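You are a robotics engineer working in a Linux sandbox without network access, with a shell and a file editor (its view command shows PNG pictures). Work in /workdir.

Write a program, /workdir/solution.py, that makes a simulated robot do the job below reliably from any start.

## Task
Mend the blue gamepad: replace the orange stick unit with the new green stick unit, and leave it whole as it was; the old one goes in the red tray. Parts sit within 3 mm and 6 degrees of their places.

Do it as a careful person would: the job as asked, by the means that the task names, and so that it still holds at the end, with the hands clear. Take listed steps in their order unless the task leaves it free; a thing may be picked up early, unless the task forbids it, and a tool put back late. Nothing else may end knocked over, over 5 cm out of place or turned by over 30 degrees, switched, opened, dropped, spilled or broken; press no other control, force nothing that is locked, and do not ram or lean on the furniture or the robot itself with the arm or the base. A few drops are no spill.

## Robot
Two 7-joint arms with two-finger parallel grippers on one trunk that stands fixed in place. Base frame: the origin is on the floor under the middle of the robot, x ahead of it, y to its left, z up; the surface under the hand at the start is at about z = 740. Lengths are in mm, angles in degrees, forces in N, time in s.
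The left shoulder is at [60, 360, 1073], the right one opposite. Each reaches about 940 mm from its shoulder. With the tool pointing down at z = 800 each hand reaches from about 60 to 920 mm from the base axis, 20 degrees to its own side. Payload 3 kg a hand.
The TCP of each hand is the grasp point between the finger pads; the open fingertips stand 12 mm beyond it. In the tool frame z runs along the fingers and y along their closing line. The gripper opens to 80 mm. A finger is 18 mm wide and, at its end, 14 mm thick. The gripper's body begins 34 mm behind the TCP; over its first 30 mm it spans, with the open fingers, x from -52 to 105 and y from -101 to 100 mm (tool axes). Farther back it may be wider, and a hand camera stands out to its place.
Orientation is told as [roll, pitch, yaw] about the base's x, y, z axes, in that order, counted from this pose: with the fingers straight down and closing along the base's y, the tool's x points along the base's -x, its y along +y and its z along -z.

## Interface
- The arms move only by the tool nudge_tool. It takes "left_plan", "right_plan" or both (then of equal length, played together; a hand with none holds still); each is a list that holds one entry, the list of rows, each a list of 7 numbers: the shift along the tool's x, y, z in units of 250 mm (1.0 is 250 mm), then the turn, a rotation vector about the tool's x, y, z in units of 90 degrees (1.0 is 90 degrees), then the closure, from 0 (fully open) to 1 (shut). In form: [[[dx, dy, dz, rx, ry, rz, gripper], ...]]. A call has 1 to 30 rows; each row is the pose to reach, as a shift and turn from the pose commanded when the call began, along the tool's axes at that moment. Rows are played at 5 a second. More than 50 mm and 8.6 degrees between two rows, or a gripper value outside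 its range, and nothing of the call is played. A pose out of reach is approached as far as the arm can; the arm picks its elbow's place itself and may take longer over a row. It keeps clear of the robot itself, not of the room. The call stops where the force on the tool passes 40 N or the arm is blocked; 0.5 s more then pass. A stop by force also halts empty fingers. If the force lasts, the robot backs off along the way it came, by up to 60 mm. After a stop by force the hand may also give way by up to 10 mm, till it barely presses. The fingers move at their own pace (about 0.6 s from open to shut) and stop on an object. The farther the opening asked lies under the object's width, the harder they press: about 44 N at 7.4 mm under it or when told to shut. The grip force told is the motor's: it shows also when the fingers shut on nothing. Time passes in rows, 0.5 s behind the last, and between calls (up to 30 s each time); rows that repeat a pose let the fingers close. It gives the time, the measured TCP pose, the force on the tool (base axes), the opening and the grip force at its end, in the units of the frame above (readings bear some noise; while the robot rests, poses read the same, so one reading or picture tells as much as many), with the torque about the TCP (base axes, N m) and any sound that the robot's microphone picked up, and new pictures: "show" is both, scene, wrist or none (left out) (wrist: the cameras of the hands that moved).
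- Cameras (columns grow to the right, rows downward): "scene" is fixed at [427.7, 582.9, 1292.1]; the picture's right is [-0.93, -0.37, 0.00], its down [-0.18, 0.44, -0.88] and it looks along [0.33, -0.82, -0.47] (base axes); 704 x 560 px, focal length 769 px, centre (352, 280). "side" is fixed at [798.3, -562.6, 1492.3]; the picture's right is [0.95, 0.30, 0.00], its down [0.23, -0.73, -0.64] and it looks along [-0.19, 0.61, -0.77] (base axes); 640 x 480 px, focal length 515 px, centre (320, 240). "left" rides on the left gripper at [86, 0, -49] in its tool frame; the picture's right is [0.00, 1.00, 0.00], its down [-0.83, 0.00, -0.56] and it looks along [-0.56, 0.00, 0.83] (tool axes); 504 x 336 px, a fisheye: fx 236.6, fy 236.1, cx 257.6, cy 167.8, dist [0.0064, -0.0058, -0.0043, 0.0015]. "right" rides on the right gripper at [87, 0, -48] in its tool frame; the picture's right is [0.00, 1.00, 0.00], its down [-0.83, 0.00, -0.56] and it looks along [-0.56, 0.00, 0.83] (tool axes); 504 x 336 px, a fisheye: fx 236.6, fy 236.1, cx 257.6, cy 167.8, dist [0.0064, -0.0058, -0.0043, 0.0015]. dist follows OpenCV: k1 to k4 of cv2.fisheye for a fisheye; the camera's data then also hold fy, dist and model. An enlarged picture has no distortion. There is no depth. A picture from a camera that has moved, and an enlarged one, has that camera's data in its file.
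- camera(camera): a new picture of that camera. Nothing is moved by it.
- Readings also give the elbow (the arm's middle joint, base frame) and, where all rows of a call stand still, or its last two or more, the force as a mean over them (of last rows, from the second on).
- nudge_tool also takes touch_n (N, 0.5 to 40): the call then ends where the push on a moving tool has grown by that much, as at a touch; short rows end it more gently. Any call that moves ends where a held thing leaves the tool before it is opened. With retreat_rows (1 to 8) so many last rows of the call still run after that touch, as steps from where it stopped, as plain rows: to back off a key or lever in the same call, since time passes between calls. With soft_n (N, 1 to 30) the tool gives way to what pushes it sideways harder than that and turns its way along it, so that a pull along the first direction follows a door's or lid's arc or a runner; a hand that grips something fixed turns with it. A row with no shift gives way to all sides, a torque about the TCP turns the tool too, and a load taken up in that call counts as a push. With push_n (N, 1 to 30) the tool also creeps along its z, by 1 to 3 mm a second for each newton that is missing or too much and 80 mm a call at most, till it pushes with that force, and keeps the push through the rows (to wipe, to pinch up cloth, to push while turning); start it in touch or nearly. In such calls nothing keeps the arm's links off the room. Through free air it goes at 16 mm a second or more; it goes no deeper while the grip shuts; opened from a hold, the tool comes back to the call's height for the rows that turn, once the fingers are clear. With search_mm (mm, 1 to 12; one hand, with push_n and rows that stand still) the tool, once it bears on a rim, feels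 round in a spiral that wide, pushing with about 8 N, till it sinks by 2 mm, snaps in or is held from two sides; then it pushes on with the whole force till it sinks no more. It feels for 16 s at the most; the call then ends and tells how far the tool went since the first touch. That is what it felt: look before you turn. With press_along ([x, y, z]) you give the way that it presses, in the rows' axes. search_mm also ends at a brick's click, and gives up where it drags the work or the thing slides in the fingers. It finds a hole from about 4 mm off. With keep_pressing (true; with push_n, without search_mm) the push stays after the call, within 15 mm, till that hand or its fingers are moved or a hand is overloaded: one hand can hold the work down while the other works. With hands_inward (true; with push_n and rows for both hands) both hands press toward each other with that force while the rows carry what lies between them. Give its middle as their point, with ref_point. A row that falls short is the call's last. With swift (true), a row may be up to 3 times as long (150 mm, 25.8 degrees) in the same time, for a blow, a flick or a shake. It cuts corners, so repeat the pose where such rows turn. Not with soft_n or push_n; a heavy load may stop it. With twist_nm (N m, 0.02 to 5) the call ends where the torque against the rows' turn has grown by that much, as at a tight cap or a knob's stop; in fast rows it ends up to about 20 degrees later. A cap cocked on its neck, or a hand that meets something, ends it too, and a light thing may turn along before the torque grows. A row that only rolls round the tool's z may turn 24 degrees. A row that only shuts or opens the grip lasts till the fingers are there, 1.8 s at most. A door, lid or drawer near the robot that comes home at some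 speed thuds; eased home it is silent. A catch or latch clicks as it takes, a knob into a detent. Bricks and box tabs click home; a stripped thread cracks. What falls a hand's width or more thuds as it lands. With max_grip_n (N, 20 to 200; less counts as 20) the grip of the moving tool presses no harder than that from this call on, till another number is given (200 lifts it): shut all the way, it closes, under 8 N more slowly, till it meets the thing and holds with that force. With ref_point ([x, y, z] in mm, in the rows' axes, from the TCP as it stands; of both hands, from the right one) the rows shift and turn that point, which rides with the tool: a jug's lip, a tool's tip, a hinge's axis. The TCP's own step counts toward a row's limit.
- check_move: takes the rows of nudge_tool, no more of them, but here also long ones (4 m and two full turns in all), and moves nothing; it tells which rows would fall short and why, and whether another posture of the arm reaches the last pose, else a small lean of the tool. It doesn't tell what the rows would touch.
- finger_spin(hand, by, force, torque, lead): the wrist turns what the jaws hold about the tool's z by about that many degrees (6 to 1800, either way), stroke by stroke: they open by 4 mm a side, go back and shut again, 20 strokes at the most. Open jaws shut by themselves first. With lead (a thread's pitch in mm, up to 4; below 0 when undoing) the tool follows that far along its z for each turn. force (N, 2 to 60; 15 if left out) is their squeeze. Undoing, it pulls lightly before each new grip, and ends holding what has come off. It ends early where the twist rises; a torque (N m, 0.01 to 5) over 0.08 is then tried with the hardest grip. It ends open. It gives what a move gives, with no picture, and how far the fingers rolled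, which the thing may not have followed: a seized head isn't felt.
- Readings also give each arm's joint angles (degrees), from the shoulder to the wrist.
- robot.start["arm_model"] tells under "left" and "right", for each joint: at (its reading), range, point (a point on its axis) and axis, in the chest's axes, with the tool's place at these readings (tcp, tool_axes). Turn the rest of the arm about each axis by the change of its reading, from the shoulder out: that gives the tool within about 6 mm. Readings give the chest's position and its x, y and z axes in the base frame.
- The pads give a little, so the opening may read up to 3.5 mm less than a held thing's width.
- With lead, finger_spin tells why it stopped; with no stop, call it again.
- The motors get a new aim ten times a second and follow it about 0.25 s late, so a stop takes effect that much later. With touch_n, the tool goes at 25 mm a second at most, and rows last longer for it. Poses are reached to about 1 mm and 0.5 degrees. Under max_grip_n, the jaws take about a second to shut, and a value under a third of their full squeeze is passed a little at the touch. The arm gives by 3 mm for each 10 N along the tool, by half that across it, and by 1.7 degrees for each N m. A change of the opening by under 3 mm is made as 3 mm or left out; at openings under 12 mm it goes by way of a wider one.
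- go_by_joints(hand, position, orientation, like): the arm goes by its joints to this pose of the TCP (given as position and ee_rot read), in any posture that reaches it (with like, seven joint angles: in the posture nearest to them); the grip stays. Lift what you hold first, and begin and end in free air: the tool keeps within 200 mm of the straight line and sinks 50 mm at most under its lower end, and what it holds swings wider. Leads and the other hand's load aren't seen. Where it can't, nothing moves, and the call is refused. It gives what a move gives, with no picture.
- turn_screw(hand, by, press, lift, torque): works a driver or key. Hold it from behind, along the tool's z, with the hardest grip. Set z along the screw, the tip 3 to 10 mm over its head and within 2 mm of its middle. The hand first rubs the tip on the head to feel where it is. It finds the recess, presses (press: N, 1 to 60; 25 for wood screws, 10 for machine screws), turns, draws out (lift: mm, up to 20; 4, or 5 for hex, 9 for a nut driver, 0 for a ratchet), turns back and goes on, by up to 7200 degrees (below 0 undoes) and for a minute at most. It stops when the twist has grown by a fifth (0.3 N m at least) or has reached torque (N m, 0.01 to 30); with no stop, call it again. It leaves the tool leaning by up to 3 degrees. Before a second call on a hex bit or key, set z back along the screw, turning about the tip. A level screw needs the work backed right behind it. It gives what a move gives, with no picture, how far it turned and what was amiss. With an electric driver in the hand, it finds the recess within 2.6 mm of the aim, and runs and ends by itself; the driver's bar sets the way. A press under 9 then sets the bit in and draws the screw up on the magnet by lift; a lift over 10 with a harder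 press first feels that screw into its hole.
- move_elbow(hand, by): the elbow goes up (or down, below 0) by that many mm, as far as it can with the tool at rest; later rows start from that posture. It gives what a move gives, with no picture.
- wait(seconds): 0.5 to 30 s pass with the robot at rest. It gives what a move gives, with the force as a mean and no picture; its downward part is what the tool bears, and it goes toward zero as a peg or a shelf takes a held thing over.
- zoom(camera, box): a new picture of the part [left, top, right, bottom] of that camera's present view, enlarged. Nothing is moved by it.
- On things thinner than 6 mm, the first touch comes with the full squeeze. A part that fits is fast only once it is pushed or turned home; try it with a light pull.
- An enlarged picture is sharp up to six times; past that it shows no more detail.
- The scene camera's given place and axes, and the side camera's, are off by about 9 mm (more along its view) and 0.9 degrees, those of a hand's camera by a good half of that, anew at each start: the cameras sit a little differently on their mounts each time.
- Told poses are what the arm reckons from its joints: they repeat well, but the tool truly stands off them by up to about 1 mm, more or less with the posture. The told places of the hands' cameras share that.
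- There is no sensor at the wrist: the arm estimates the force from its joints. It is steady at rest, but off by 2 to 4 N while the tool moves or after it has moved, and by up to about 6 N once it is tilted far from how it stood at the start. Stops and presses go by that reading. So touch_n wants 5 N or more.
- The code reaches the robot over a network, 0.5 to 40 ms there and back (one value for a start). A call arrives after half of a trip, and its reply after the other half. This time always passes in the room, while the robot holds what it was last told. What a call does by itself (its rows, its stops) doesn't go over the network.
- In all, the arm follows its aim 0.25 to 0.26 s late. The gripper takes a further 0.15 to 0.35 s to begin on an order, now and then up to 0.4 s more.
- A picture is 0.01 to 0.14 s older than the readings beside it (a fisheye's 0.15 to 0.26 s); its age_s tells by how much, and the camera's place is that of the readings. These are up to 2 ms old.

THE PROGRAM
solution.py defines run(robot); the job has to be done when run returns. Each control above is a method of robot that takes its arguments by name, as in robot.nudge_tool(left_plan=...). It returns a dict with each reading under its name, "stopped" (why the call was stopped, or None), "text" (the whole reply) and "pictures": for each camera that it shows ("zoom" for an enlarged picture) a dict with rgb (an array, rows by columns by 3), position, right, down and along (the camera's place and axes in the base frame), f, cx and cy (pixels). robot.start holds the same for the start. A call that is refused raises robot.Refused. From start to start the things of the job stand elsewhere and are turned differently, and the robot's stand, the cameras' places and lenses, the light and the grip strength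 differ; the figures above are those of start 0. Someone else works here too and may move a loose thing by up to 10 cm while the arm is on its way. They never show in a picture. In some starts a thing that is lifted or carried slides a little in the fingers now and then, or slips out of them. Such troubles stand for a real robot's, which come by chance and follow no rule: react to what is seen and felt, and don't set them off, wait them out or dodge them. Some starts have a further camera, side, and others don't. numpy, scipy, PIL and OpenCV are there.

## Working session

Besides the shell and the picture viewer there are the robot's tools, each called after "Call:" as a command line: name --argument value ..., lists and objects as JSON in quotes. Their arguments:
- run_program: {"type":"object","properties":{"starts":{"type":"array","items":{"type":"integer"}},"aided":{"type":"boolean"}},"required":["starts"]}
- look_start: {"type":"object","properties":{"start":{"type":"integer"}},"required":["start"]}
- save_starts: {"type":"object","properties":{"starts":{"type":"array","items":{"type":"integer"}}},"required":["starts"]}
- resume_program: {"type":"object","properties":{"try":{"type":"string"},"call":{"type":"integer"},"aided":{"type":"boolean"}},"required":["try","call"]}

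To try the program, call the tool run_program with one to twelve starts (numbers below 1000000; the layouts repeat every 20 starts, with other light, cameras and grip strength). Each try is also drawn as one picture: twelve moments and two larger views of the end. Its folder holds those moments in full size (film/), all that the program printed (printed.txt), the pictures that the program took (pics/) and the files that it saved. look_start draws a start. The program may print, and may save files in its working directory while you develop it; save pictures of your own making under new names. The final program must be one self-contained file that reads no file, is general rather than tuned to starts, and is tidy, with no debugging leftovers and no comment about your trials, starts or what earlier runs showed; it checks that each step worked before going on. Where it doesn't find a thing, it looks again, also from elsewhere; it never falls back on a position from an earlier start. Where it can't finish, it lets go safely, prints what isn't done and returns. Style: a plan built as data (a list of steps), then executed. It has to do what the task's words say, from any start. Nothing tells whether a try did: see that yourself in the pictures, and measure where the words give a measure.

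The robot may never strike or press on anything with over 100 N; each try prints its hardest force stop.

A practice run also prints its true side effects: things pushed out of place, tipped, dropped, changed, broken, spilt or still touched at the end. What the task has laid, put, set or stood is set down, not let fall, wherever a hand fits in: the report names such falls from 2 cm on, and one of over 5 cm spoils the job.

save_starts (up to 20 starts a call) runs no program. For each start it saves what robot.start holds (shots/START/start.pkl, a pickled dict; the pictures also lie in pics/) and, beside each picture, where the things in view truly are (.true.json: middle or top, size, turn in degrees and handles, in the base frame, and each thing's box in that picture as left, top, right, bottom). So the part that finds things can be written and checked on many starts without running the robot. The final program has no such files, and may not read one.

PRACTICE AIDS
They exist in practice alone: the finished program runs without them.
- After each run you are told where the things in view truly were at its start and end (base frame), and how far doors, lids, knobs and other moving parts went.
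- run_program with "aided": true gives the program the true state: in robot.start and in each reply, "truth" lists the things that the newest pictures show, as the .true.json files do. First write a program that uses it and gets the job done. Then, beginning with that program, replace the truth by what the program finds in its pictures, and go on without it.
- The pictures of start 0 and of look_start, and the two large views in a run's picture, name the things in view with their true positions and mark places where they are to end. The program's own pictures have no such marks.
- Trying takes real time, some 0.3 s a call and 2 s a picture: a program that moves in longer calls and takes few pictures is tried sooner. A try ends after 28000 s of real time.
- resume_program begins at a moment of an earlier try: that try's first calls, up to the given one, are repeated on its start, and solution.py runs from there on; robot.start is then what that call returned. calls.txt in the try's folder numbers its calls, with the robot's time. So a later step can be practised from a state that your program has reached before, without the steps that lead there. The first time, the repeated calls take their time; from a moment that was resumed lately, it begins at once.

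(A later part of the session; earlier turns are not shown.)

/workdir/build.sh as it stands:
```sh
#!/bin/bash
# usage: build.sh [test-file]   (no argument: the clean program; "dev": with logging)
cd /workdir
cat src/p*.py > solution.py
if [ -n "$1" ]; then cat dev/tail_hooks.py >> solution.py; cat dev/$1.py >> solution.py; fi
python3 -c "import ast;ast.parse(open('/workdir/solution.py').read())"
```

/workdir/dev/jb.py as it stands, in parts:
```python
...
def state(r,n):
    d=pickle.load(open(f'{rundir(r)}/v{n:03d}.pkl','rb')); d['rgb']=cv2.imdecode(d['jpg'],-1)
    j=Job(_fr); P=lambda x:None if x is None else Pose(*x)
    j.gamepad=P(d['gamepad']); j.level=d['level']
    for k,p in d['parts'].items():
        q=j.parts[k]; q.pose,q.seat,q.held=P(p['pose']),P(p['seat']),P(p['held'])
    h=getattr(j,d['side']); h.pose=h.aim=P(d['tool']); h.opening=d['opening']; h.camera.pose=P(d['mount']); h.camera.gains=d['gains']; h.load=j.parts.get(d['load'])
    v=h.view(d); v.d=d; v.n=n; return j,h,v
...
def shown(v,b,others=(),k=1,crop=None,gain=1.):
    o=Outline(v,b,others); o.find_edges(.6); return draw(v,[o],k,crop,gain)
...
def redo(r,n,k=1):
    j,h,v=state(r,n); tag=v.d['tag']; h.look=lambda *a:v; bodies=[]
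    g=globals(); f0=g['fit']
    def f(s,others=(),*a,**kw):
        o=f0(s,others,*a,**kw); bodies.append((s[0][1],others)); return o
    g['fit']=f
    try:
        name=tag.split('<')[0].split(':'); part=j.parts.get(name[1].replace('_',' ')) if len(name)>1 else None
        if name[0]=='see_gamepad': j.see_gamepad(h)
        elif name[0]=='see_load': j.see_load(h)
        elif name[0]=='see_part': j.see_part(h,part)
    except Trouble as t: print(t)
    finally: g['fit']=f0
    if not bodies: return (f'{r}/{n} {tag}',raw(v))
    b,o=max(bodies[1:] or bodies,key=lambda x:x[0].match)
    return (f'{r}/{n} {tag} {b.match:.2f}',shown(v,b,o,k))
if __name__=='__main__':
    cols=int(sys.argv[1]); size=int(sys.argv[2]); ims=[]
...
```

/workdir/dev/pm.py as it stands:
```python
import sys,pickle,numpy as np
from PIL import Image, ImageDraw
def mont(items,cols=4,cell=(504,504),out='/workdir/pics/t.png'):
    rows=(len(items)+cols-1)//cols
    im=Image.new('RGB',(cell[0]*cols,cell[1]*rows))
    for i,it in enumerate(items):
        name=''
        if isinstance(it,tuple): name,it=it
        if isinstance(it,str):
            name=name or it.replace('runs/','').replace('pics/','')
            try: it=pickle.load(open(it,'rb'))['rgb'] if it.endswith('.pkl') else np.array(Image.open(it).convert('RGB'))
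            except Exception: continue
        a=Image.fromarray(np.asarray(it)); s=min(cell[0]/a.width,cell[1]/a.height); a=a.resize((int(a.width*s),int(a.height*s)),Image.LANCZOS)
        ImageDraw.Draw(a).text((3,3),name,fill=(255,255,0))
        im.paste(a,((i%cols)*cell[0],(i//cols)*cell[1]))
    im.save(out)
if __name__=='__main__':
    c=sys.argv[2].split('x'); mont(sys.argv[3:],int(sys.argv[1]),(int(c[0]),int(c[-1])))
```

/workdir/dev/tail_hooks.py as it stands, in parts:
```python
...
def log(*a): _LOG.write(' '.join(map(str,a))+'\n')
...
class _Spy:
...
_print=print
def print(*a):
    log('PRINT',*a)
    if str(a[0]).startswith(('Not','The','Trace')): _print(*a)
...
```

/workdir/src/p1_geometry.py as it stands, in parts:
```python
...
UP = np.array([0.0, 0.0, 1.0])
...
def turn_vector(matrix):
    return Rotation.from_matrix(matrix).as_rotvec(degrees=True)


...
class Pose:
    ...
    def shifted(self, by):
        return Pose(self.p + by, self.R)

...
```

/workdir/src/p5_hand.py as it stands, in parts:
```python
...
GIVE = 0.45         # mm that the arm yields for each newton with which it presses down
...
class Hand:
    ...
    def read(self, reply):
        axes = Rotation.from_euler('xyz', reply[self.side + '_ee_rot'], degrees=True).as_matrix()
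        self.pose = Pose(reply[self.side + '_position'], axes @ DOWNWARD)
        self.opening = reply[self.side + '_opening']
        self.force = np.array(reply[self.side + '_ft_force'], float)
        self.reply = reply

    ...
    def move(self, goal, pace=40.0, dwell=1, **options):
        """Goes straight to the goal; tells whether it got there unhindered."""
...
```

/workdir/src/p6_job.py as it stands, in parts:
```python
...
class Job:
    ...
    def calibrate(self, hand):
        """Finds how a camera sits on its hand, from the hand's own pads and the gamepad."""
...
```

```bash
cd /workdir && echo "== 22"; grep -n -A14 "===== new unit board" runs/020_start22/log.txt | cut -c1-330 | head -30; echo "== 31"; grep -n -A22 "===== cover home" runs/020_start31/log.txt | cut -c1-300
```

```text
== 22
14:===== new unit board
15-#19 t24 r [ 600.  -40. 1000.] err [-0.5 -0.1 -0.2] 0.3 F [ 1  1 -1] o 36.0 g 0.0  
16-  view 7 right lookouts<search
17-#22 t27 r [752.   48.5 829.7] err [-0.5  0.4 -0.7] 0.1 F [-1 -2 -2] o 36.0 g 0.1  
18-  view 8 right identify:new_unit<search
19-     fit 0.16/157 [743.7  58.6 774.5] y94.0 t3.7   1.1s
20-#25 t32 r [ 640. -170.  980.] err [ 0.2  0.  -0.3] 0.2 F [-2  1  0] o 36.0 g 0.1  
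21-  view 9 right lookouts<search
22-#28 t35 r [759.1 137.8 829.7] err [ -9.8 -21.9  10.1] 0.7 F [ 0 -1 -1] o 36.0 g 0.0  ['right hand out of reach, approached as far as the arm can: row 10 (row 10: the arm is stretched; short by 26.0 mm and 1.0 degrees)']
23-!!!!! the right hand did not get where it was sent
24-PRINT the right hand did not get where it was sent
25-#29 t38 r [ 600.  -40. 1000.] err [ 0.2 -0.8  0.1] 0.3 F [ 1  0 -2] o 36.0 g 0.0  
26-  view 10 right lookouts<search
27-#32 t41 r [759.3 135.7 829.7] err [-14.  -15.1  14.3] 1.1 F [-1 -2  0] o 36.0 g 0.1  ['right hand out of reach, approached as far as the arm can: row 8 (row 8: the arm is stretched; short by 25.0 mm and 1.0 degrees)']
28-!!!!! the right hand did not get where it was sent
== 31
188:===== cover home
189-#191 t228 r [609.  -79.3 810.5] err [-0.1 -0.5 -0.6] 0.3 F [-1  1  2] o 17.7 g 0.0  
190-#192 t229 r [609.  -79.3 789.3] err [-0.2 -0.6 -0.1] 0.2 F [0 1 2] o 17.7 g 0.0  
191-#193 t231 r [608.9 -79.5 789.3] err [-0.2 -0.3 -0.2] 0.2 F [0 1 2] o 60.2 g 0.1  
192-  view 39 right see_part:cover<take
193-     fit 0.12/379 [605.2 -83.1 771. ] y2.0 t0.0   0.2s
194-!!!!! the cover is no longer where it was
195-PRINT the cover is no longer where it was
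196-#196 t233 r [608.8 -79.6 810.5] err [-0.4 -0.  -0.7] 0.1 F [-1  2  2] o 60.2 g 0.2  
197-#197 t236 r [ 600.  -40. 1000.] err [-0.1  0.3  0.5] 0.2 F [0 1 0] o 60.2 g 0.0  
198-  view 40 right lookouts<search
199-#200 t240 r [849.5  38.7 829.5] err [-47.6 -15.7  31.9] 17.2 F [0 0 2] o 60.2 g 0.0  ['right hand out of reach, approached as far as the arm can: row 11 (row 11: the arm is stretched; short by 11.0 mm and 3.0 degrees)']
200-!!!!! the right hand did not get where it was sent
201-PRINT the right hand did not get where it was sent
202-#201 t243 r [ 600.  -40. 1000.] err [-0.5 -0.3 -0.1] 0.3 F [ 0 -1  1] o 60.2 g 0.0  
203-  view 41 right lookouts<search
204-#204 t247 r [ 480. -430. 1000.] err [ 0.3 -0.4 -0.7] 0.4 F [1 0 2] o 60.2 g 0.1  
205-#205 t250 l [722.6 199.6 829.5] err [ 0.9 -0.7  0.5] 0.2 F [-2  0  1] o 0.0 g 26.8  
206-  view 42 left identify:cover<search
207-     fit 0.20/379 [723.3 213.5 774.5] y-177.8 t12.7   3.0s
208-#208 t256 l [692.9 199.4 916.5] err [0.7 0.1 1. ] 0.2 F [0 0 0] o 0.0 g 26.7  
209-#209 t259 l [ 480.  430. 1000.] err [ 0.4  0.5 -0.6] 0.5 F [ 0 -1  2] o 0.0 g 25.9  
210-#210 t262 r [ 721.7 -121.5  829.5] err [-0.1 -0.3 -0.7] 0.2 F [-1  1  1] o 60.2 g 0.0  
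```

```bash
cd /workdir && python3 dev/jb.py 3 420 020_start33= r1 r2 r3 r4 r5 r6; cp pics/t.png pics/t1.png; sed -n '/===== left thumb grip board/,/===== cover board/p' runs/020_start35/log.txt | cut -c1-190 | grep -vE "^#" | head -70
```

```text
===== left thumb grip board
  view 21 right see_gamepad<take
     fit 0.95/697 [628.8   0.1 746.8] y-0.1 t0.0
  view 22 right see_load:left_thumb_grip<take
     fit 1.00/60 [626.5  18.4 831. ] y-0.1 t0.7 held [-0.5 -0.4 -0.2][-1. -1. 90.] black[627,18,822]y-90t1 0.1s
  view 23 right see_load:left_thumb_grip<put
     fit 0.92/59 [ 634.6 -125.8  775.2] y0.2 t0.4 held [-0.4 -0.4 -0.2][-1. -1. 90.] black[635,-126,767]y-90t1 0.1s
  view 24 right see_part:left_thumb_grip<put
     fit 0.16/87 [ 639.1 -124.6  763.1] y0.0 t0.0  black[642,-126,778]y-90t0 0.1s
!!!!! the left thumb grip is not seen in its place
PRINT the left thumb grip is not seen in its place
  view 25 right lookouts<search
  view 26 left identify:left_thumb_grip<search
     fit 0.38/87 [689.6 266.6 762.9] y-0.0 t3.0   0.1s
  view 27 right identify:left_thumb_grip<search
     fit 0.38/87 [ 708.1 -254.2  763.7] y0.4 t8.3   0.1s
  view 28 left identify:left_thumb_grip<search
     fit 0.33/89 [676.2  48.7 761.1] y0.5 t13.9   0.1s
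  view 29 right identify:left_thumb_grip<search
     fit 0.30/64 [665.2  34.4 761.5] y0.1 t3.3   0.1s
  view 30 right identify:left_thumb_grip<search
     fit 0.27/94 [664.4 -67.8 762.6] y0.7 t7.0   0.1s
  view 31 right identify:left_thumb_grip<search
     fit 0.18/85 [ 664.4 -183.3  764.7] y0.7 t2.5   0.1s
  view 32 left identify:left_thumb_grip<search
     fit 0.38/86 [610.9 273.5 762.2] y-0.8 t9.5   0.1s
  view 33 left identify:left_thumb_grip<search
     fit 0.34/89 [613.3 257.9 761.8] y-0.1 t1.7   0.1s
  view 34 right identify:left_thumb_grip<search
     fit 0.35/88 [ 614.6 -288.3  762.7] y0.1 t8.3   0.1s
  view 35 right identify:left_thumb_grip<search
     fit 0.11/87 [ 612.7 -162.2  763. ] y0.0 t0.6   0.1s
  view 36 right identify:left_thumb_grip<search
     fit 0.28/87 [ 608.4 -281.   761.9] y-0.0 t12.1   0.1s
  view 37 right identify:left_thumb_grip<search
     fit 0.99/87 [ 564.1 -215.5  763. ] y0.0 t0.2  black[564,-215,754]y-90t0 0.1s
  view 38 right see_part:left_thumb_grip<take
     fit 0.23/57 [ 563.5 -220.5  763. ] y0.0 t0.2   0.1s
!!!!! the left thumb grip is no longer where it was
PRINT the left thumb grip is no longer where it was
  view 39 right lookouts<search
  view 40 left identify:left_thumb_grip<search
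     fit 0.33/93 [689.1 264.3 765.3] y-0.1 t6.3   0.1s
  view 41 right identify:left_thumb_grip<search
     fit 0.55/92 [ 705.9 -255.3  765.4] y0.2 t14.4   0.1s
  view 42 left identify:left_thumb_grip<search
     fit 0.30/88 [674.5  48.4 763.2] y0.3 t8.8   0.1s
  view 43 right identify:left_thumb_grip<search
     fit 0.37/63 [665.4  32.5 762.6] y0.3 t2.7   0.1s
  view 44 right identify:left_thumb_grip<search
     fit 0.46/93 [ 682.1 -225.2  760.3] y-0.3 t6.0   0.1s
  view 45 right identify:left_thumb_grip<search
     fit 0.30/88 [664.1 -66.7 761.6] y0.4 t7.3   0.1s
  view 46 right identify:left_thumb_grip<search
     fit 0.20/87 [ 664.6 -180.3  763.6] y0.3 t1.3   0.1s
  view 47 left identify:left_thumb_grip<search
     fit 0.38/85 [610.8 274.5 760.6] y-0.8 t8.3   0.1s
  view 48 left identify:left_thumb_grip<search
     fit 0.38/90 [614.4 257.1 762.6] y-0.3 t1.6   0.1s
  view 49 right identify:left_thumb_grip<search
     fit 0.91/87 [ 627.4 -179.7  763. ] y0.0 t0.1  black[628,-179,754]y-90t0 0.1s
  view 50 right see_part:left_thumb_grip<take
     fit 0.92/86 [ 627.8 -179.5  763. ] y0.0 t0.1  black[628,-179,754]y-90t0 0.1s
  view 51 right see_load:left_thumb_grip<take
     fit 0.71/56 [ 627.6 -178.7  781.1] y0.0 t2.8 held [-0.9  0.2  0.4][ 2.  2. 90.] black[628,-179,772]y-90t0 0.1s
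  view 52 right see_load:left_thumb_grip<put
     fit 0.86/56 [ 634.3 -125.1  775.3] y0.0 t0.3 held [-0.9  0.3  0.4][ 2.  2. 90.] black[635,-125,766]y-90t3 0.1s
  view 53 right see_part:left_thumb_grip<put
     fit 0.94/86 [ 635.4 -126.1  763.1] y0.0 t0.0  black[635,-126,754]y-90t0 0.1s
===== cover board
```

View /workdir/pics/t1.png

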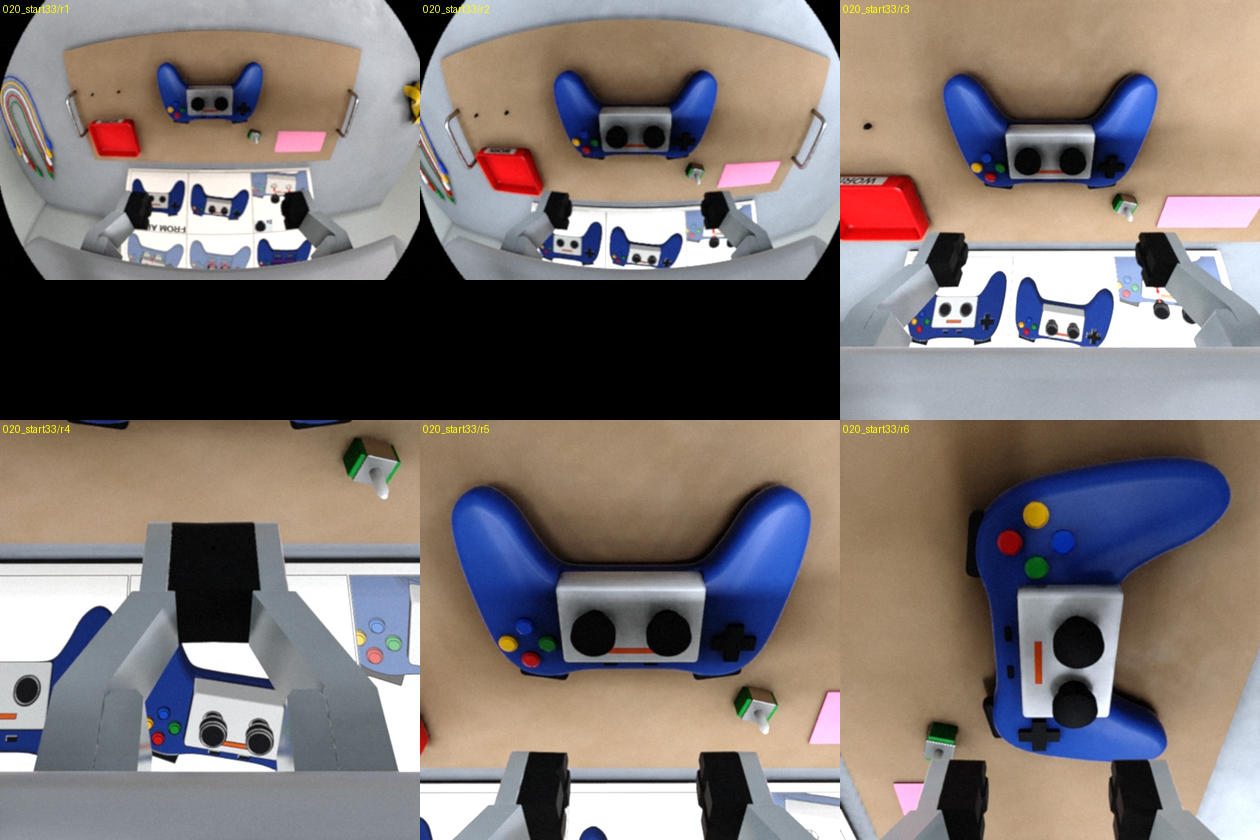

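```bash
cd /workdir && sed -n '/view 22 right/,/view 26 left/p' runs/020_start35/log.txt | cut -c1-190; grep -n "thud" runs/020_start35/log.txt; python3 dev/jb.py 4 330 020_start35= r22 r23 r24 r25 r36 r37 r38 r39
```

```text
  view 22 right see_load:left_thumb_grip<take
     fit 1.00/60 [626.5  18.4 831. ] y-0.1 t0.7 held [-0.5 -0.4 -0.2][-1. -1. 90.] black[627,18,822]y-90t1 0.1s
#94 t114 r [ 634.3 -125.8  815. ] err [ 0.7 -0.5 -0.1] 0.4 F [ 0  0 -1] o 19.7 g 6.6  
#95 t116 r [ 634.3 -125.8  774.9] err [-0.2 -0.4 -0. ] 0.4 F [0 0 0] o 19.7 g 9.8  
  view 23 right see_load:left_thumb_grip<put
     fit 0.92/59 [ 634.6 -125.8  775.2] y0.2 t0.4 held [-0.4 -0.4 -0.2][-1. -1. 90.] black[635,-126,767]y-90t1 0.1s
#98 t118 r [ 634.2 -125.7  771.9] err [-0.1  0.3  0. ] 0.1 F [1 0 0] o 19.7 g 10.5  
#99 t120 r [ 634.2 -125.7  761.4] err [0.1 0.1 1.1] 0.1 F [-1 -1  4] o 19.7 g 9.8 touch_n=7 
#100 t121 r [ 634.2 -125.7  761.9] err [-0.   0.2  0.3] 0.1 F [-1  0  3] o 35.6 g 0.2  
#101 t122 r [ 634.2 -125.6  786.5] err [ 0.2 -0.4 -0.6] 0.1 F [-1  0  0] o 35.7 g 0.0  
  view 24 right see_part:left_thumb_grip<put
     fit 0.16/87 [ 639.1 -124.6  763.1] y0.0 t0.0  black[642,-126,778]y-90t0 0.1s
!!!!! the left thumb grip is not seen in its place
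PRINT the left thumb grip is not seen in its place
#104 t124 r [ 634.3 -125.7  810.6] err [ 0.1  0.  -0.9] 0.1 F [0 1 0] o 35.7 g 0.1  
#105 t128 r [ 600.  -40. 1000.] err [-0.5  0.  -0.4] 0.2 F [0 1 0] o 35.7 g 0.1  
  view 25 right lookouts<search
#108 t132 r [ 480. -430. 1000.] err [-0.2  0.3 -0.5] 0.3 F [0 1 0] o 35.7 g 0.1  
#109 t135 l [694.6 271.7 829.6] err [ 0.2 -1.1  0.3] 0.4 F [-1  1  0] o 17.9 g 0.2  
  view 26 left identify:left_thumb_grip<search
114:#119 t152 l [675.2  64.2 829.6] err [-0.2 -1.3 -0.1] 0.1 F [-1  2  1] o 17.9 g 0.1  ['heard: thud, thud']
```

View /workdir/pics/t.png

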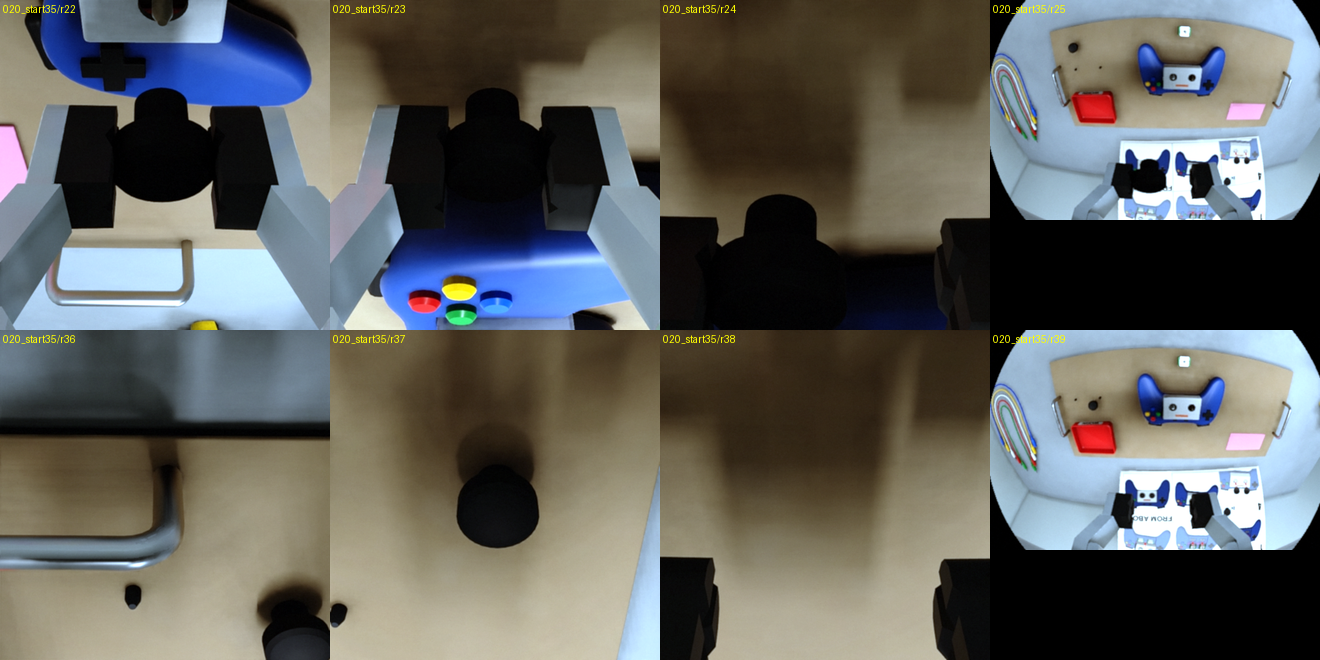

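```bash
cd /workdir && cat > dev/thumbs.py <<'E'
import sys,glob,re
for d in sorted(sum([glob.glob(f'/workdir/runs/{p}_*') for p in sys.argv[1:]],[])):
    try: L=open(d+'/log.txt').read().split('=====')
    except: continue
    for sec in L[1:]:
        head=sec.split('\n')[0]
        if 'thumb' in head:
            og=[(float(m[1]),float(m[2])) for m in re.finditer(r' o ([\d.]+) g ([\d.]+)',sec)]
            og=[x for x in og if 10<x[0]<25][:9]
            print(d[-10:],head.replace(' thumb grip','')[:12].ljust(12),' '.join(f'{o:.1f}/{g:.0f}' for o,g in og))
E
python3 dev/thumbs.py 020 | head -40
```

```text
20_start24  right board 17.9/0 17.9/0 17.9/0 18.9/2 18.9/3 18.9/3 18.9/3 18.9/3 18.9/3
20_start24  left board  18.9/3 18.8/3 18.9/3 18.8/2 18.9/3 18.9/3 18.9/3
20_start24  left home   18.1/4 18.1/4 18.1/4 18.1/4 18.1/4 18.1/5 18.1/5 18.1/4 18.1/4
20_start24  right home  19.0/2 19.0/3 19.2/3 19.0/3 19.0/3 19.0/3 19.0/3 19.0/2 19.9/5
20_start25  right board 17.8/0 17.8/0 17.8/0 20.2/8 20.3/9 20.2/12 20.2/12 20.2/12 20.2/12
20_start25  left board  19.0/2 19.0/3 19.0/3 19.0/3 19.0/3 19.0/3 19.0/3
20_start25  left home   17.8/6 17.8/6 17.8/5 17.6/4 17.6/6 17.6/6 17.6/5 17.6/5 19.3/12
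20_start25  right home  17.9/5 17.8/5 17.8/5 17.8/5 17.8/4 17.8/5 17.8/5 17.8/4 17.9/5
20_start26  right board 17.8/0 17.8/0 17.8/0 20.2/8 20.4/8 20.4/8 20.4/8 20.4/9 20.4/8
20_start26  left board  19.1/3 19.1/2 19.1/2 19.1/2 19.1/3 19.1/3 19.1/3
20_start26  left home   18.4/4 18.4/4 18.4/4 18.4/4 18.4/4 18.4/4 18.4/4 18.4/5 19.6/8
20_start26  right home  19.1/2 19.1/3 19.1/2 19.1/3 19.1/3 19.1/3 19.1/2 19.1/3 19.9/6
20_start27  right board 18.0/0 18.0/0 18.0/0 18.7/3 18.7/3 18.7/3 18.7/2 18.7/3 18.7/2
20_start27  left board  19.1/2 19.1/2 19.1/3 19.1/3 19.1/2 19.1/2 19.1/2
20_start31  right board 18.0/0 18.0/0 18.0/0 20.1/7 20.4/8 20.4/7 20.4/8 20.4/8 20.4/8
20_start31  left board  20.4/8 20.4/8 20.4/8 20.4/9 20.4/8 20.4/9 20.4/9
20_start35  right board 17.9/0 17.9/0 17.9/0 20.2/12 20.2/12 20.2/12 20.2/12 20.2/12 20.2/12
20_start35  left board  19.6/6 19.7/7 19.7/6 19.7/7 19.7/10 19.7/10 19.7/10 17.9/0 17.9/0
20_start35  left home   17.9/5 17.9/4 17.9/5 17.9/4 17.9/4 17.9/4 17.9/4 17.9/5 17.8/5
20_start35  right home  
20_start36  right board 17.6/0 17.6/0 17.6/0 20.2/9 20.4/10 20.4/10 20.4/10 20.4/10 20.4/10
20_start36  left board  19.2/4 20.4/9 20.4/8 20.4/9 20.4/9 20.4/9 20.4/9
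20_start36  left home   19.0/3 19.0/3 19.0/3 19.0/3 19.0/3 19.0/3 19.0/3 19.0/3 19.8/6
20_start36  right home  17.6/5 17.6/5 17.6/5 17.6/5 17.6/4 17.6/5 17.6/5 17.6/5 19.4/12
```

```bash
cd /workdir && ls runs/020_start27 | grep -v "^v[0-9]" ; ls runs/020_start27/film; tail -12 runs/020_start27/log.txt | cut -c1-330; echo; tail -14 runs/020_start29/log.txt | cut -c1-330
```

```text
calls.txt
film
film.png
log.txt
pics
printed.txt
solution.py
00_0s.png
01_12s.png
02_33s.png
03_44s.png
04_56s.png
05_69s.png
06_89s.png
07_99s.png
08_110s.png
09_122s.png
10_147s.png
11_161s.png
#119 t149 r [628.8 -99.8 789.7] err [-0.1  0.1  0.6] 0.3 F [-2  0  4] o 43.2 g 29.7 max_grip_n=45 
#120 t151 r [628.8 -99.8 801.9] err [ 0.  -0.  -0.3] 0.2 F [ 0  0 -2] o 43.2 g 30.0  ['heard: pop']
#121 t152 r [628.8 -99.8 825.8] err [-0.1  0.6  0.5] 0.2 F [ 0 -2 -2] o 43.2 g 30.0  
#122 t154 l [614.1 -46.3 813.1] err [ -3.    1.4 -12.8] 1.1 F [ 1  0 -2] o 0.0 g 23.3  
#123 t155 l [611.1  15.1 900.3] err [ 0.3 -0.5 -0.4] 0.1 F [-1 -1 -2] o 0.0 g 23.4  
#124 t158 l [ 480.  430. 1000.] err [ 1.6  0.7 -0.7] 0.3 F [-1 -1 -1] o 0.0 g 23.4  
  view 26 right see_load:cover<take
     fit 0.96/306 [628.9 -99.6 822.7] y-0.0 t0.1 held [ 0.7 -0.   2.7][12. 12. 89.] stick[629,-100,806]y-90t0 0.1s
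#127 t161 r [ 559.3 -234.5  826.9] err [12.7 13.3  6.7] 1.7 F [1 0 7] o 0.0 g 18.9  ['stopped in row 4 (right hand): the held thing left the tool; the commanded pose is now the measured one']
!!!!! the right hand did not get where it was sent
PRINT the right hand did not get where it was sent
PRINT Not done: bring cover board - the right hand did not get where it was sent

  view 13 left see_part:new_unit<take
     fit 0.99/161 [738.3 256.9 774.7] y144.7 t0.0  green[739,257,761]y-125t0 0.1s
#42 t50 l [738.3 256.9 795.8] err [ 0.1 -0.   0.2] 0.2 F [0 2 0] o 18.0 g 0.0  
#43 t52 l [738.3 256.9 774.7] err [-0.1 -0.2  0.4] 0.2 F [0 2 0] o 18.0 g 0.1 touch_n=8 
#44 t53 l [738.3 256.9 774.8] err [-0.1 -0.2  0.3] 0.2 F [1 2 0] o 4.8 g 33.1 max_grip_n=45 
#45 t55 l [738.2 256.8 786.9] err [-0.4  0.1  0.2] 0.1 F [0 1 0] o 4.8 g 32.9  
#46 t56 l [738.1 256.8 793. ] err [-0.2 -0.2 -0.1] 0.1 F [0 1 0] o 4.8 g 32.7  
  view 14 left see_load:new_unit<take
     fit 0.97/92 [738.9 256.5 792.8] y144.7 t1.3 held [-1.  -0.1  0.1][  -2.    0. -145.] green[739,257,780]y-125t0 0.1s
#49 t58 l [738.  256.8 826.8] err [-0.1 -0.1  0.2] 0.1 F [0 1 1] o 4.8 g 33.2  
#50 t59 l [642.3  48.9 826.8] err [18.3 41.6  0.3] 6.7 F [-1  2  0] o 0.0 g 26.0  ['stopped in row 5 (left hand): the held thing left the tool; the commanded pose is now the measured one']
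!!!!! the left hand did not get where it was sent
PRINT the left hand did not get where it was sent
PRINT Not done: bring new unit board - the left hand did not get where it was sent
```

```bash
cd /workdir && python3 - <<'E'
import cv2,numpy as np
a=cv2.imread('runs/020_start27/film.png'); b=cv2.imread('runs/020_start29/film.png'); print(a.shape,b.shape)
h=a.shape[0]
x=np.vstack([a[int(h*0.58):],b[int(h*0.58):]]); s=1200/x.shape[1]
cv2.imwrite('pics/t.png',cv2.resize(x,None,fx=s,fy=s,interpolation=cv2.INTER_AREA))
E
cat runs/020_start27/printed.txt | head; tail -3 runs/020_start27/calls.txt | cut -c1-300
```

```text
(1000, 1280, 3) (1000, 1280, 3)
Not done: bring cover board - the right hand did not get where it was sent
125 159.4 s wait
126 159.4 s zoom
127 161.2 s nudge_tool
```

View /workdir/pics/t.png

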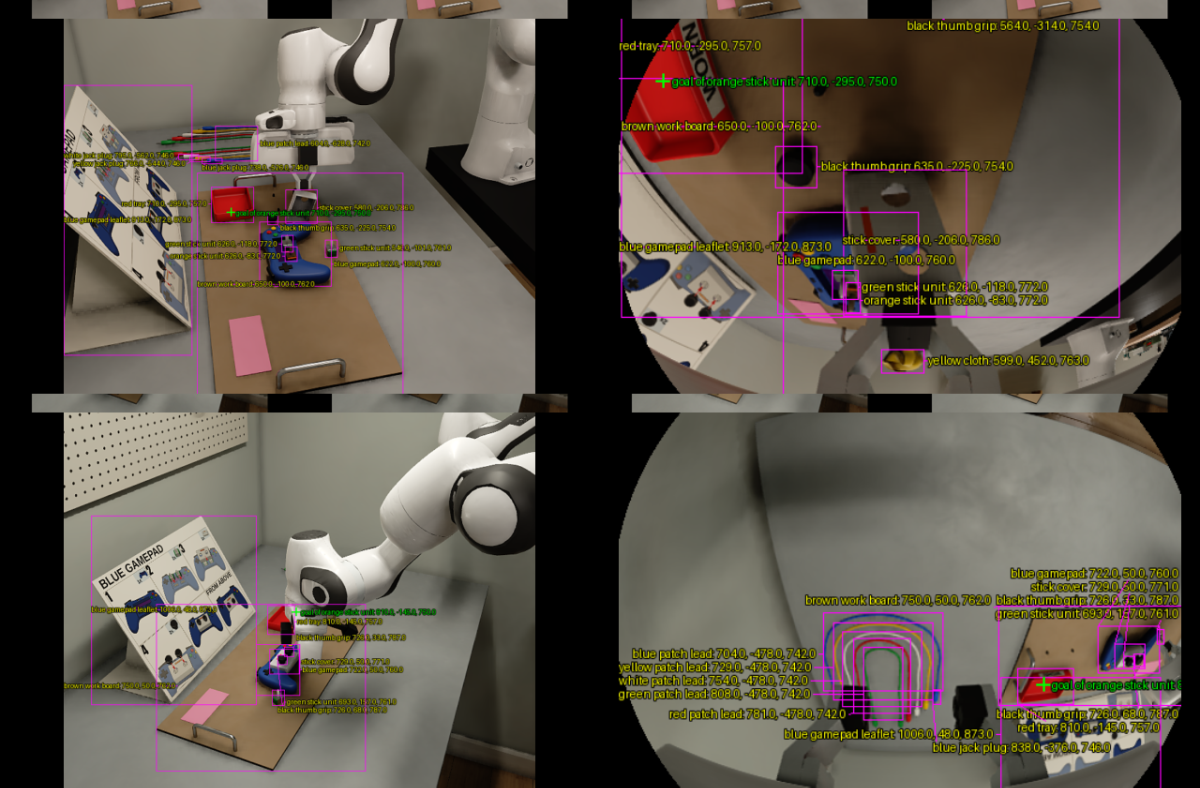

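```bash
cd /workdir && for s in 26 35 24; do echo "== $s"; grep -B9 -A5 "PRINT cover" runs/020_start$s/log.txt | cut -c1-170 | grep -v "  view"; done; grep -h "push_n=26" runs/01[6-9]*/log.txt runs/020*/log.txt | cut -c1-150
```

```text
== 26
#211 t251 r [629.2  50.6 787.8] err [0. 0. 0.] 0.0 F [-1  0  2] o 60.1 g 0.1  
#212 t252 r [629.2  50.6 804.8] err [-0.2  0.  -0.4] 0.0 F [0 0 2] o 60.1 g 0.0  
     fit 1.00/276 [629.   50.  788.5] y0.1 t0.0  green[626,67,772]y91t0 green[626,32,772]y-90t0 stick[629,50,772]y-90t0 0.2s
#215 t255 r [629.   50.  807.4] err [ 0.4 -0.4  0.1] 0.2 F [ 0 -1  2] o 60.1 g 0.1  
#216 t256 r [629.1  49.9 807.5] err [ 0.2 -0.3  0. ] 0.1 F [ 0 -1  2] o 0.0 g 27.0  
#217 t258 r [629.   50.  790.4] err [0.1 0.2 3. ] 0.2 F [-1  0  2] o 0.0 g 27.4 touch_n=6 ['stopped in row 7 (right hand): touch']
#218 t261 r [629.1  50.2 793.4] err [ 0.3  0.  -0.6] 0.2 F [-8 -6 26] o 0.0 g 27.2 push_n=26 
#219 t262 r [629.4  50.2 803.4] err [ -0.1  -0.1 -10.1] 0.1 F [0 0 7] o 0.0 g 26.6  
PRINT cover False [ 0.4  0.2 -0.6] 746.3479231943031
#220 t264 r [629.   50.  817.4] err [-0.3  0.2 -3.2] 0.2 F [-2 -1  1] o 0.0 g 27.5  
#221 t266 r [628.7  50.2 814.2] err [-0.1  0.1 -0.2] 0.1 F [-2 -1  1] o 59.5 g 0.0  
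     fit 1.00/282 [629.2  50.6 788.3] y0.0 t0.0  green[626,68,772]y91t0 green[627,33,772]y-90t0 stick[629,50,772]y-90t0 0.2s
===== left thumb grip home
== 35
#332 t421 r [629.    0.6 788.6] err [-0.1  0.   0. ] 0.0 F [0 1 0] o 60.1 g 0.0  
#333 t422 r [629.    0.6 805.6] err [-0.1  0.  -0.2] 0.0 F [1 0 1] o 60.1 g 0.0  
     fit 0.98/277 [628.7   0.5 788.8] y-0.0 t0.0  green[626,18,772]y-90t0 green[626,-17,772]y-90t0 stick[629,0,772]y-90t0 0.2s
#336 t424 r [628.7   0.5 807.7] err [ 0.1 -0.1 -0.4] 0.3 F [0 0 1] o 60.1 g 0.1  
#337 t426 r [628.7   0.5 807.6] err [-0.2 -0.5 -0.3] 0.2 F [0 1 0] o 0.0 g 26.5  
#338 t428 r [628.7   0.5 790.7] err [ 0.  -0.3  2.7] 0.1 F [0 0 1] o 0.0 g 26.1 touch_n=6 ['stopped in row 7 (right hand): touch']
#339 t431 r [628.7   0.2 793.4] err [ 0.5  0.4 -0.3] 0.3 F [-8 -6 26] o 0.0 g 25.9 push_n=26 
#340 t432 r [629.2   0.6 803.7] err [  0.   -0.1 -10.2] 0.2 F [0 0 7] o 0.0 g 25.7  
PRINT cover False [ 0.5  0.1 -0.6] 746.5659073607299
#341 t433 r [628.7   0.5 817.7] err [-0.8 -0.5 -3.4] 0.1 F [-1  0  1] o 0.0 g 26.3  
#342 t435 r [627.9  -0.  814.3] err [0. 0. 0.] 0.0 F [-1  0  1] o 60.3 g 0.1  
     fit 0.99/275 [629.1   0.2 788.4] y0.0 t0.0  green[627,18,772]y-90t0 green[626,-17,772]y-90t0 stick[629,0,772]y-90t0 0.2s
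===== left thumb grip home
== 24
#212 t258 r [679.1 -99.8 788.6] err [0. 0. 0.] 0.0 F [3 0 0] o 60.1 g 0.1  
#213 t259 r [679.1 -99.8 805.6] err [ 0.2  0.  -0.7] 0.0 F [ 3  0 -1] o 60.1 g 0.1  
     fit 0.99/277 [679.2 -99.5 788.2] y-0.2 t0.0  green[676,-82,772]y90t0 green[676,-117,772]y-90t0 stick[679,-100,772]y-90t0 0.2s
#216 t262 r [679.2 -99.5 807.2] err [-0.2 -0.7  0. ] 0.1 F [2 0 0] o 60.1 g 0.0  
#217 t264 r [679.1 -99.7 807.2] err [-0.1 -0.4  0. ] 0.1 F [3 0 0] o 0.0 g 25.7  
#218 t266 r [679.2 -99.5 790.2] err [0.  0.3 3. ] 0.1 F [3 0 0] o 0.0 g 25.5 touch_n=6 ['stopped in row 7 (right hand): touch']
#219 t269 r [679.2 -99.2 793.2] err [ 0.1  0.1 -1.5] 0.2 F [-8 -6 26] o 0.0 g 25.6 push_n=26 ['heard: snap']
#220 t270 r [679.3 -99.1 802.5] err [  0.    0.  -10.6] 0.1 F [ 1 -1  5] o 0.0 g 25.7  
PRINT cover True [ 0.1  0.4 -1.5] 746.1807701545255
#221 t271 r [679.2 -99.5 817.2] err [-0.3 -0.4 -2.3] 0.1 F [ 3 -1  0] o 0.0 g 26.2  
#222 t273 r [679.1 -99.6 815.5] err [-0.2 -0.2 -0.6] 0.1 F [ 3 -1  0] o 59.6 g 0.0  
     fit 0.99/271 [679.2 -99.5 787. ] y-0.1 t0.0  green[677,-82,772]y90t0 green[676,-117,772]y-90t0 stick[679,-100,771]y-90t0 0.2s
===== left thumb grip home
#220 t266 r [ 629.4 -151.   794. ] err [ 0.5  0.6 -1.7] 0.2 F [-9 -4 26] o 0.0 g 32.6 push_n=26 ['heard: snap']
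#218 t264 r [679.5   0.1 793.5] err [ 0.1  0.5 -1.4] 0.2 F [-11  -5  27] o 0.0 g 29.2 push_n=26 ['heard: snap']
#226 t269 r [680.7   0.5 793.3] err [ 0.   0.1 -1.6] 0.2 F [-12  -9  26] o 0.0 g 24.6 push_n=26 ['heard: snap']
#214 t250 r [628.8  49.  793.3] err [ 0.1  0.7 -1.5] 0.2 F [-14 -12  27] o 0.0 g 31.4 push_n=26 ['heard: snap']
#219 t269 r [679.2 -99.2 793.2] err [ 0.1  0.1 -1.5] 0.2 F [-8 -6 26] o 0.0 g 25.6 push_n=26 ['heard: snap']
#218 t259 r [630.4  -0.8 793.8] err [ 0.   0.1 -1.2] 0.2 F [-10  -8  25] o 0.0 g 28.8 push_n=26 ['heard: snap']
#218 t261 r [629.1  50.2 793.4] err [ 0.3  0.  -0.6] 0.2 F [-8 -6 26] o 0.0 g 27.2 push_n=26 
#339 t431 r [628.7   0.2 793.4] err [ 0.5  0.4 -0.3] 0.3 F [-8 -6 26] o 0.0 g 25.9 push_n=26 
#219 t262 r [629.8 -48.9 794.6] err [ 0.1  0.  -1.4] 0.2 F [-11  -5  25] o 0.0 g 25.3 push_n=26 ['heard: snap']
```

```bash
cd /workdir && cat > dev/slides.py <<'E'
import sys,glob,re,numpy as np
for d in sorted(sum([glob.glob(f'/workdir/runs/{p}_*') for p in sys.argv[1:]],[])):
    try: L=open(d+'/log.txt').read().split('=====')
    except: continue
    for sec in L[1:]:
        head=sec.split('\n')[0]
        h=[(float(m[1]),np.array(m[2].split(),float),np.array(m[3].split(),float)) for m in re.finditer(r'fit ([\d.]+)/.*held \[([^\]]*)\]\[([^\]]*)\]',sec)]
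        for a,b in zip(h,h[1:]):
            if np.abs(a[1]-b[1]).max()>0.9 or np.abs(a[2]-b[2]).max()>3 or min(a[0],b[0])<0.65: print(d[-11:],head,a,b)
E
python3 dev/slides.py 019 020 | sed 's/array//g' | cut -c1-200
```

```text
/019_start1  left thumb grip board (0.88, ([-1. ,  0.1, -0. ]), ([ 1.,  1., 90.])) (0.64, ([-1.1,  0.1,  0. ]), ([ 1.,  1., 90.]))
/019_start8  new unit board (0.99, ([ 1.2, -0. , -0.7]), ([-0., -1.,  3.])) (1.0, ([ 0.1, -0. , -0.7]), ([-0.,  1.,  2.]))
020_start25  right thumb grip home (0.64, ([-0.9,  0.1,  0.2]), ([ 2.,  2., 90.])) (0.85, ([-1. ,  0.1,  0.2]), ([ 0.,  0., 90.]))
020_start27  new unit board (0.98, ([ 0.2, -0.1,  2.3]), ([ -23.,   10., -133.])) (0.99, ([1.6, 0. , 4.7]), ([ -23.,   10., -132.]))
020_start27  right thumb grip board (0.61, ([ 0.7, -0. , -0. ]), ([-2., -2., 90.])) (1.0, ([-0.6, -0.1,  0. ]), ([ 1.,  1., 90.]))
020_start36  right thumb grip home (0.64, ([-0.5, -0.1,  0.2]), ([ 3.,  2., 90.])) (0.76, ([-1.1, -0.1,  0.2]), ([-1., -2., 90.]))
```

```bash
cd /workdir && cat > dev/snap.py <<'E'
def run(robot):
    spy=_SPY[0]=_Spy(robot)
    class H(Hand):
        def __init__(s):
            s.robot,s.side=spy,'right'; s.read(robot.start); s.aim=s.pose; s.width=0
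    h=H(); z0=h.pose.p[2]
    def show(t): _print(t,'z',round(h.pose.p[2]-z0,1),h.force.round(0),[l for l in h.reply['text'].split('\n') if 'heard' in l or 'stopped' in l])
    for f,k in ((20,dict(soft_n=1.5)),(24,dict(soft_n=1.5)),(27,dict(soft_n=1.5)),(30,dict(soft_n=1.5)),(30,{})):
        h.move(h.aim,dwell=12,push_n=f,**k); show(f'{f} {k}')
        got='heard' in h.reply['text']
        h.move(h.aim.shifted(GIVE*max(h.force[2]-2,0)*UP),pace=4); h.aim=h.pose; show('  eased')
        if got: break
E
./build.sh snap
```

```text
(no output)
```

Call:
resume_program --try "runs/020_start26" --call 217 --aided true

```text
start 26: the program ran to its end; ended at 267 s after 4 calls; force stops 0; side effects: mend cover is still touched; picture: runs/021_start26/film.png
truly, at the start (base frame, mm): green stick unit middle [777.0, 193.0, 761.0], turned 45.0 degrees; black thumb grip middle [626.0, 68.0, 787.0], turned -90.0 degrees; black thumb grip middle [626.0, 33.0, 787.0], turned -90.0 degrees; stick cover middle [629.0, 50.0, 771.0], turned -90.0 degrees; mend tray top [710.0, -145.0, 750.0], turned -90.0 degrees; red tray middle [710.0, -145.0, 757.0], turned -90.0 degrees; blue gamepad middle [622.0, 50.0, 760.0], turned -90.0 degrees; blue jack plug middle [738.0, -376.0, 746.0], turned -90.0 degrees; brown work board middle [650.0, 50.0, 762.0], turned -90.0 degrees; yellow jack plug middle [766.0, -394.0, 746.0], turned -90.0 degrees; blue patch lead middle [604.0, -478.0, 742.0]; yellow patch lead middle [629.0, -478.0, 742.0]; white patch lead middle [654.0, -478.0, 742.0]; red patch lead middle [681.0, -478.0, 742.0]; white jack plug middle [794.0, -412.0, 746.0], turned -90.0 degrees; green patch lead middle [708.0, -478.0, 742.0]
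truly, at the end (base frame, mm): green stick unit middle [626.0, 67.0, 772.0], turned 91.0 degrees; green stick unit middle [626.0, 32.0, 772.0], turned -90.0 degrees; black thumb grip middle [634.0, -75.0, 754.0], turned -90.0 degrees; black thumb grip middle [564.0, -164.0, 754.0], turned -90.0 degrees; stick cover middle [629.0, 50.0, 771.0], turned -90.0 degrees; mend tray top [710.0, -145.0, 750.0], turned -90.0 degrees; blue gamepad middle [621.0, 50.0, 760.0], turned -90.0 degrees; brown work board middle [650.0, 50.0, 762.0], turned -90.0 degrees; red tray middle [710.0, -145.0, 757.0], turned -90.0 degrees; blue gamepad leaflet middle [910.0, 42.0, 873.0], turned -89.0 degrees; yellow cloth middle [599.0, 602.0, 763.0], its own corners [[597.0, 608.0, 741.0], [569.0, 507.0, 741.0], [581.0, 577.0, 800.0], [620.0, 720.0, 741.0]], 22% lying open; blue jack plug middle [738.0, -376.0, 746.0], turned -90.0 degrees
20 {'soft_n': 1.5} z -0.5 [-1. -1. 20.] []
  eased z -0.2 [2. 2. 8.] []
24 {'soft_n': 1.5} z -1.4 [-2. -1. 24.] ['heard: snap']
  eased z -1.2 [3. 2. 8.] []
```

```bash
cd /workdir && cat > dev/cal.py <<'E'
from jb import *
import jb
def replay(r,show=False,first=2):
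    j,h,v=state(r,first); cam=h.camera; n=[first]
    def nxt(*a):
        n[0]+=1; _,h2,v=state(r,n[0]); v.camera=cam; h.pose=h2.pose; return v
    h.look=nxt; h.look_wide=lambda:None; h.set_jaws=lambda *a,**k:None; j.go=lambda *a:None
    p0=cam.pose; ims=[]; g0=j.gamepad
    f0=jb.fit
    def f(s,*a,**k):
        o=f0(s,*a,**k)
        if show:
            print(' '.join(f'{b.match:.2f}' for _,b in s),s[0][1].pose.p,round(s[0][1].pose.yaw,1),cam.pose.p-p0.p,turn_vector(cam.pose.R@p0.R.T))
            ims.append(('',shown(*s[0])))
        f.last=s; return o
    jb.fit=f
    try: j.calibrate(h)
    except Trouble as t: print(t)
    jb.fit=f0
    t=[x for x in v.d['truth'] or [] if x['name']=='brown work board']
    C=np.array(t[0]['centre'])*[1,1,0]+[-21,0,746] if t else 0
    print(r,' '.join(f'{b.match:.2f}' for _,b in f.last),'rough',g0.p-C,round(g0.yaw,1),'fine',j.gamepad.p-C,round(j.gamepad.yaw,1),'cam',cam.pose.p-p0.p,turn_vector(cam.pose.R@p0.R.T))
    if show: mont(ims,3,(400,400))
if __name__=='__main__':
    for r in sys.argv[1:]: replay(r,len(sys.argv)==2)
E
cd dev && python3 cal.py 020_start33
```

```text
0.35 [630.86 -49.11 741.02] 0.0 [0. 0. 0.] [0. 0. 0.]
0.40 0.82 [638.84 -49.77 741.69] 1.6 [-8.31  3.81 -1.74] [2.17 0.26 0.34]
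0.42 0.80 0.15 [639.05 -52.67 741.44] 1.9 [-8.35  5.32 -1.67] [3.22 0.28 0.85]
0.41 0.85 0.18 0.14 [639.76 -54.   741.44] 0.9 [-8.45  6.82 -1.19] [3.42 0.04 2.09]
0.41 0.80 0.18 0.20 [640.32 -53.69 741.17] 1.5 [-8.93  6.24 -0.73] [3.47 0.   1.52]
the right camera could not be calibrated
020_start33 0.41 0.80 0.18 0.20 rough [ 6.19  1.4  -1.  ] 0.2 fine [ 9.84  0.23 -4.31] 1.6 cam [-8.93  6.24 -0.73] [3.47 0.   1.52]
```

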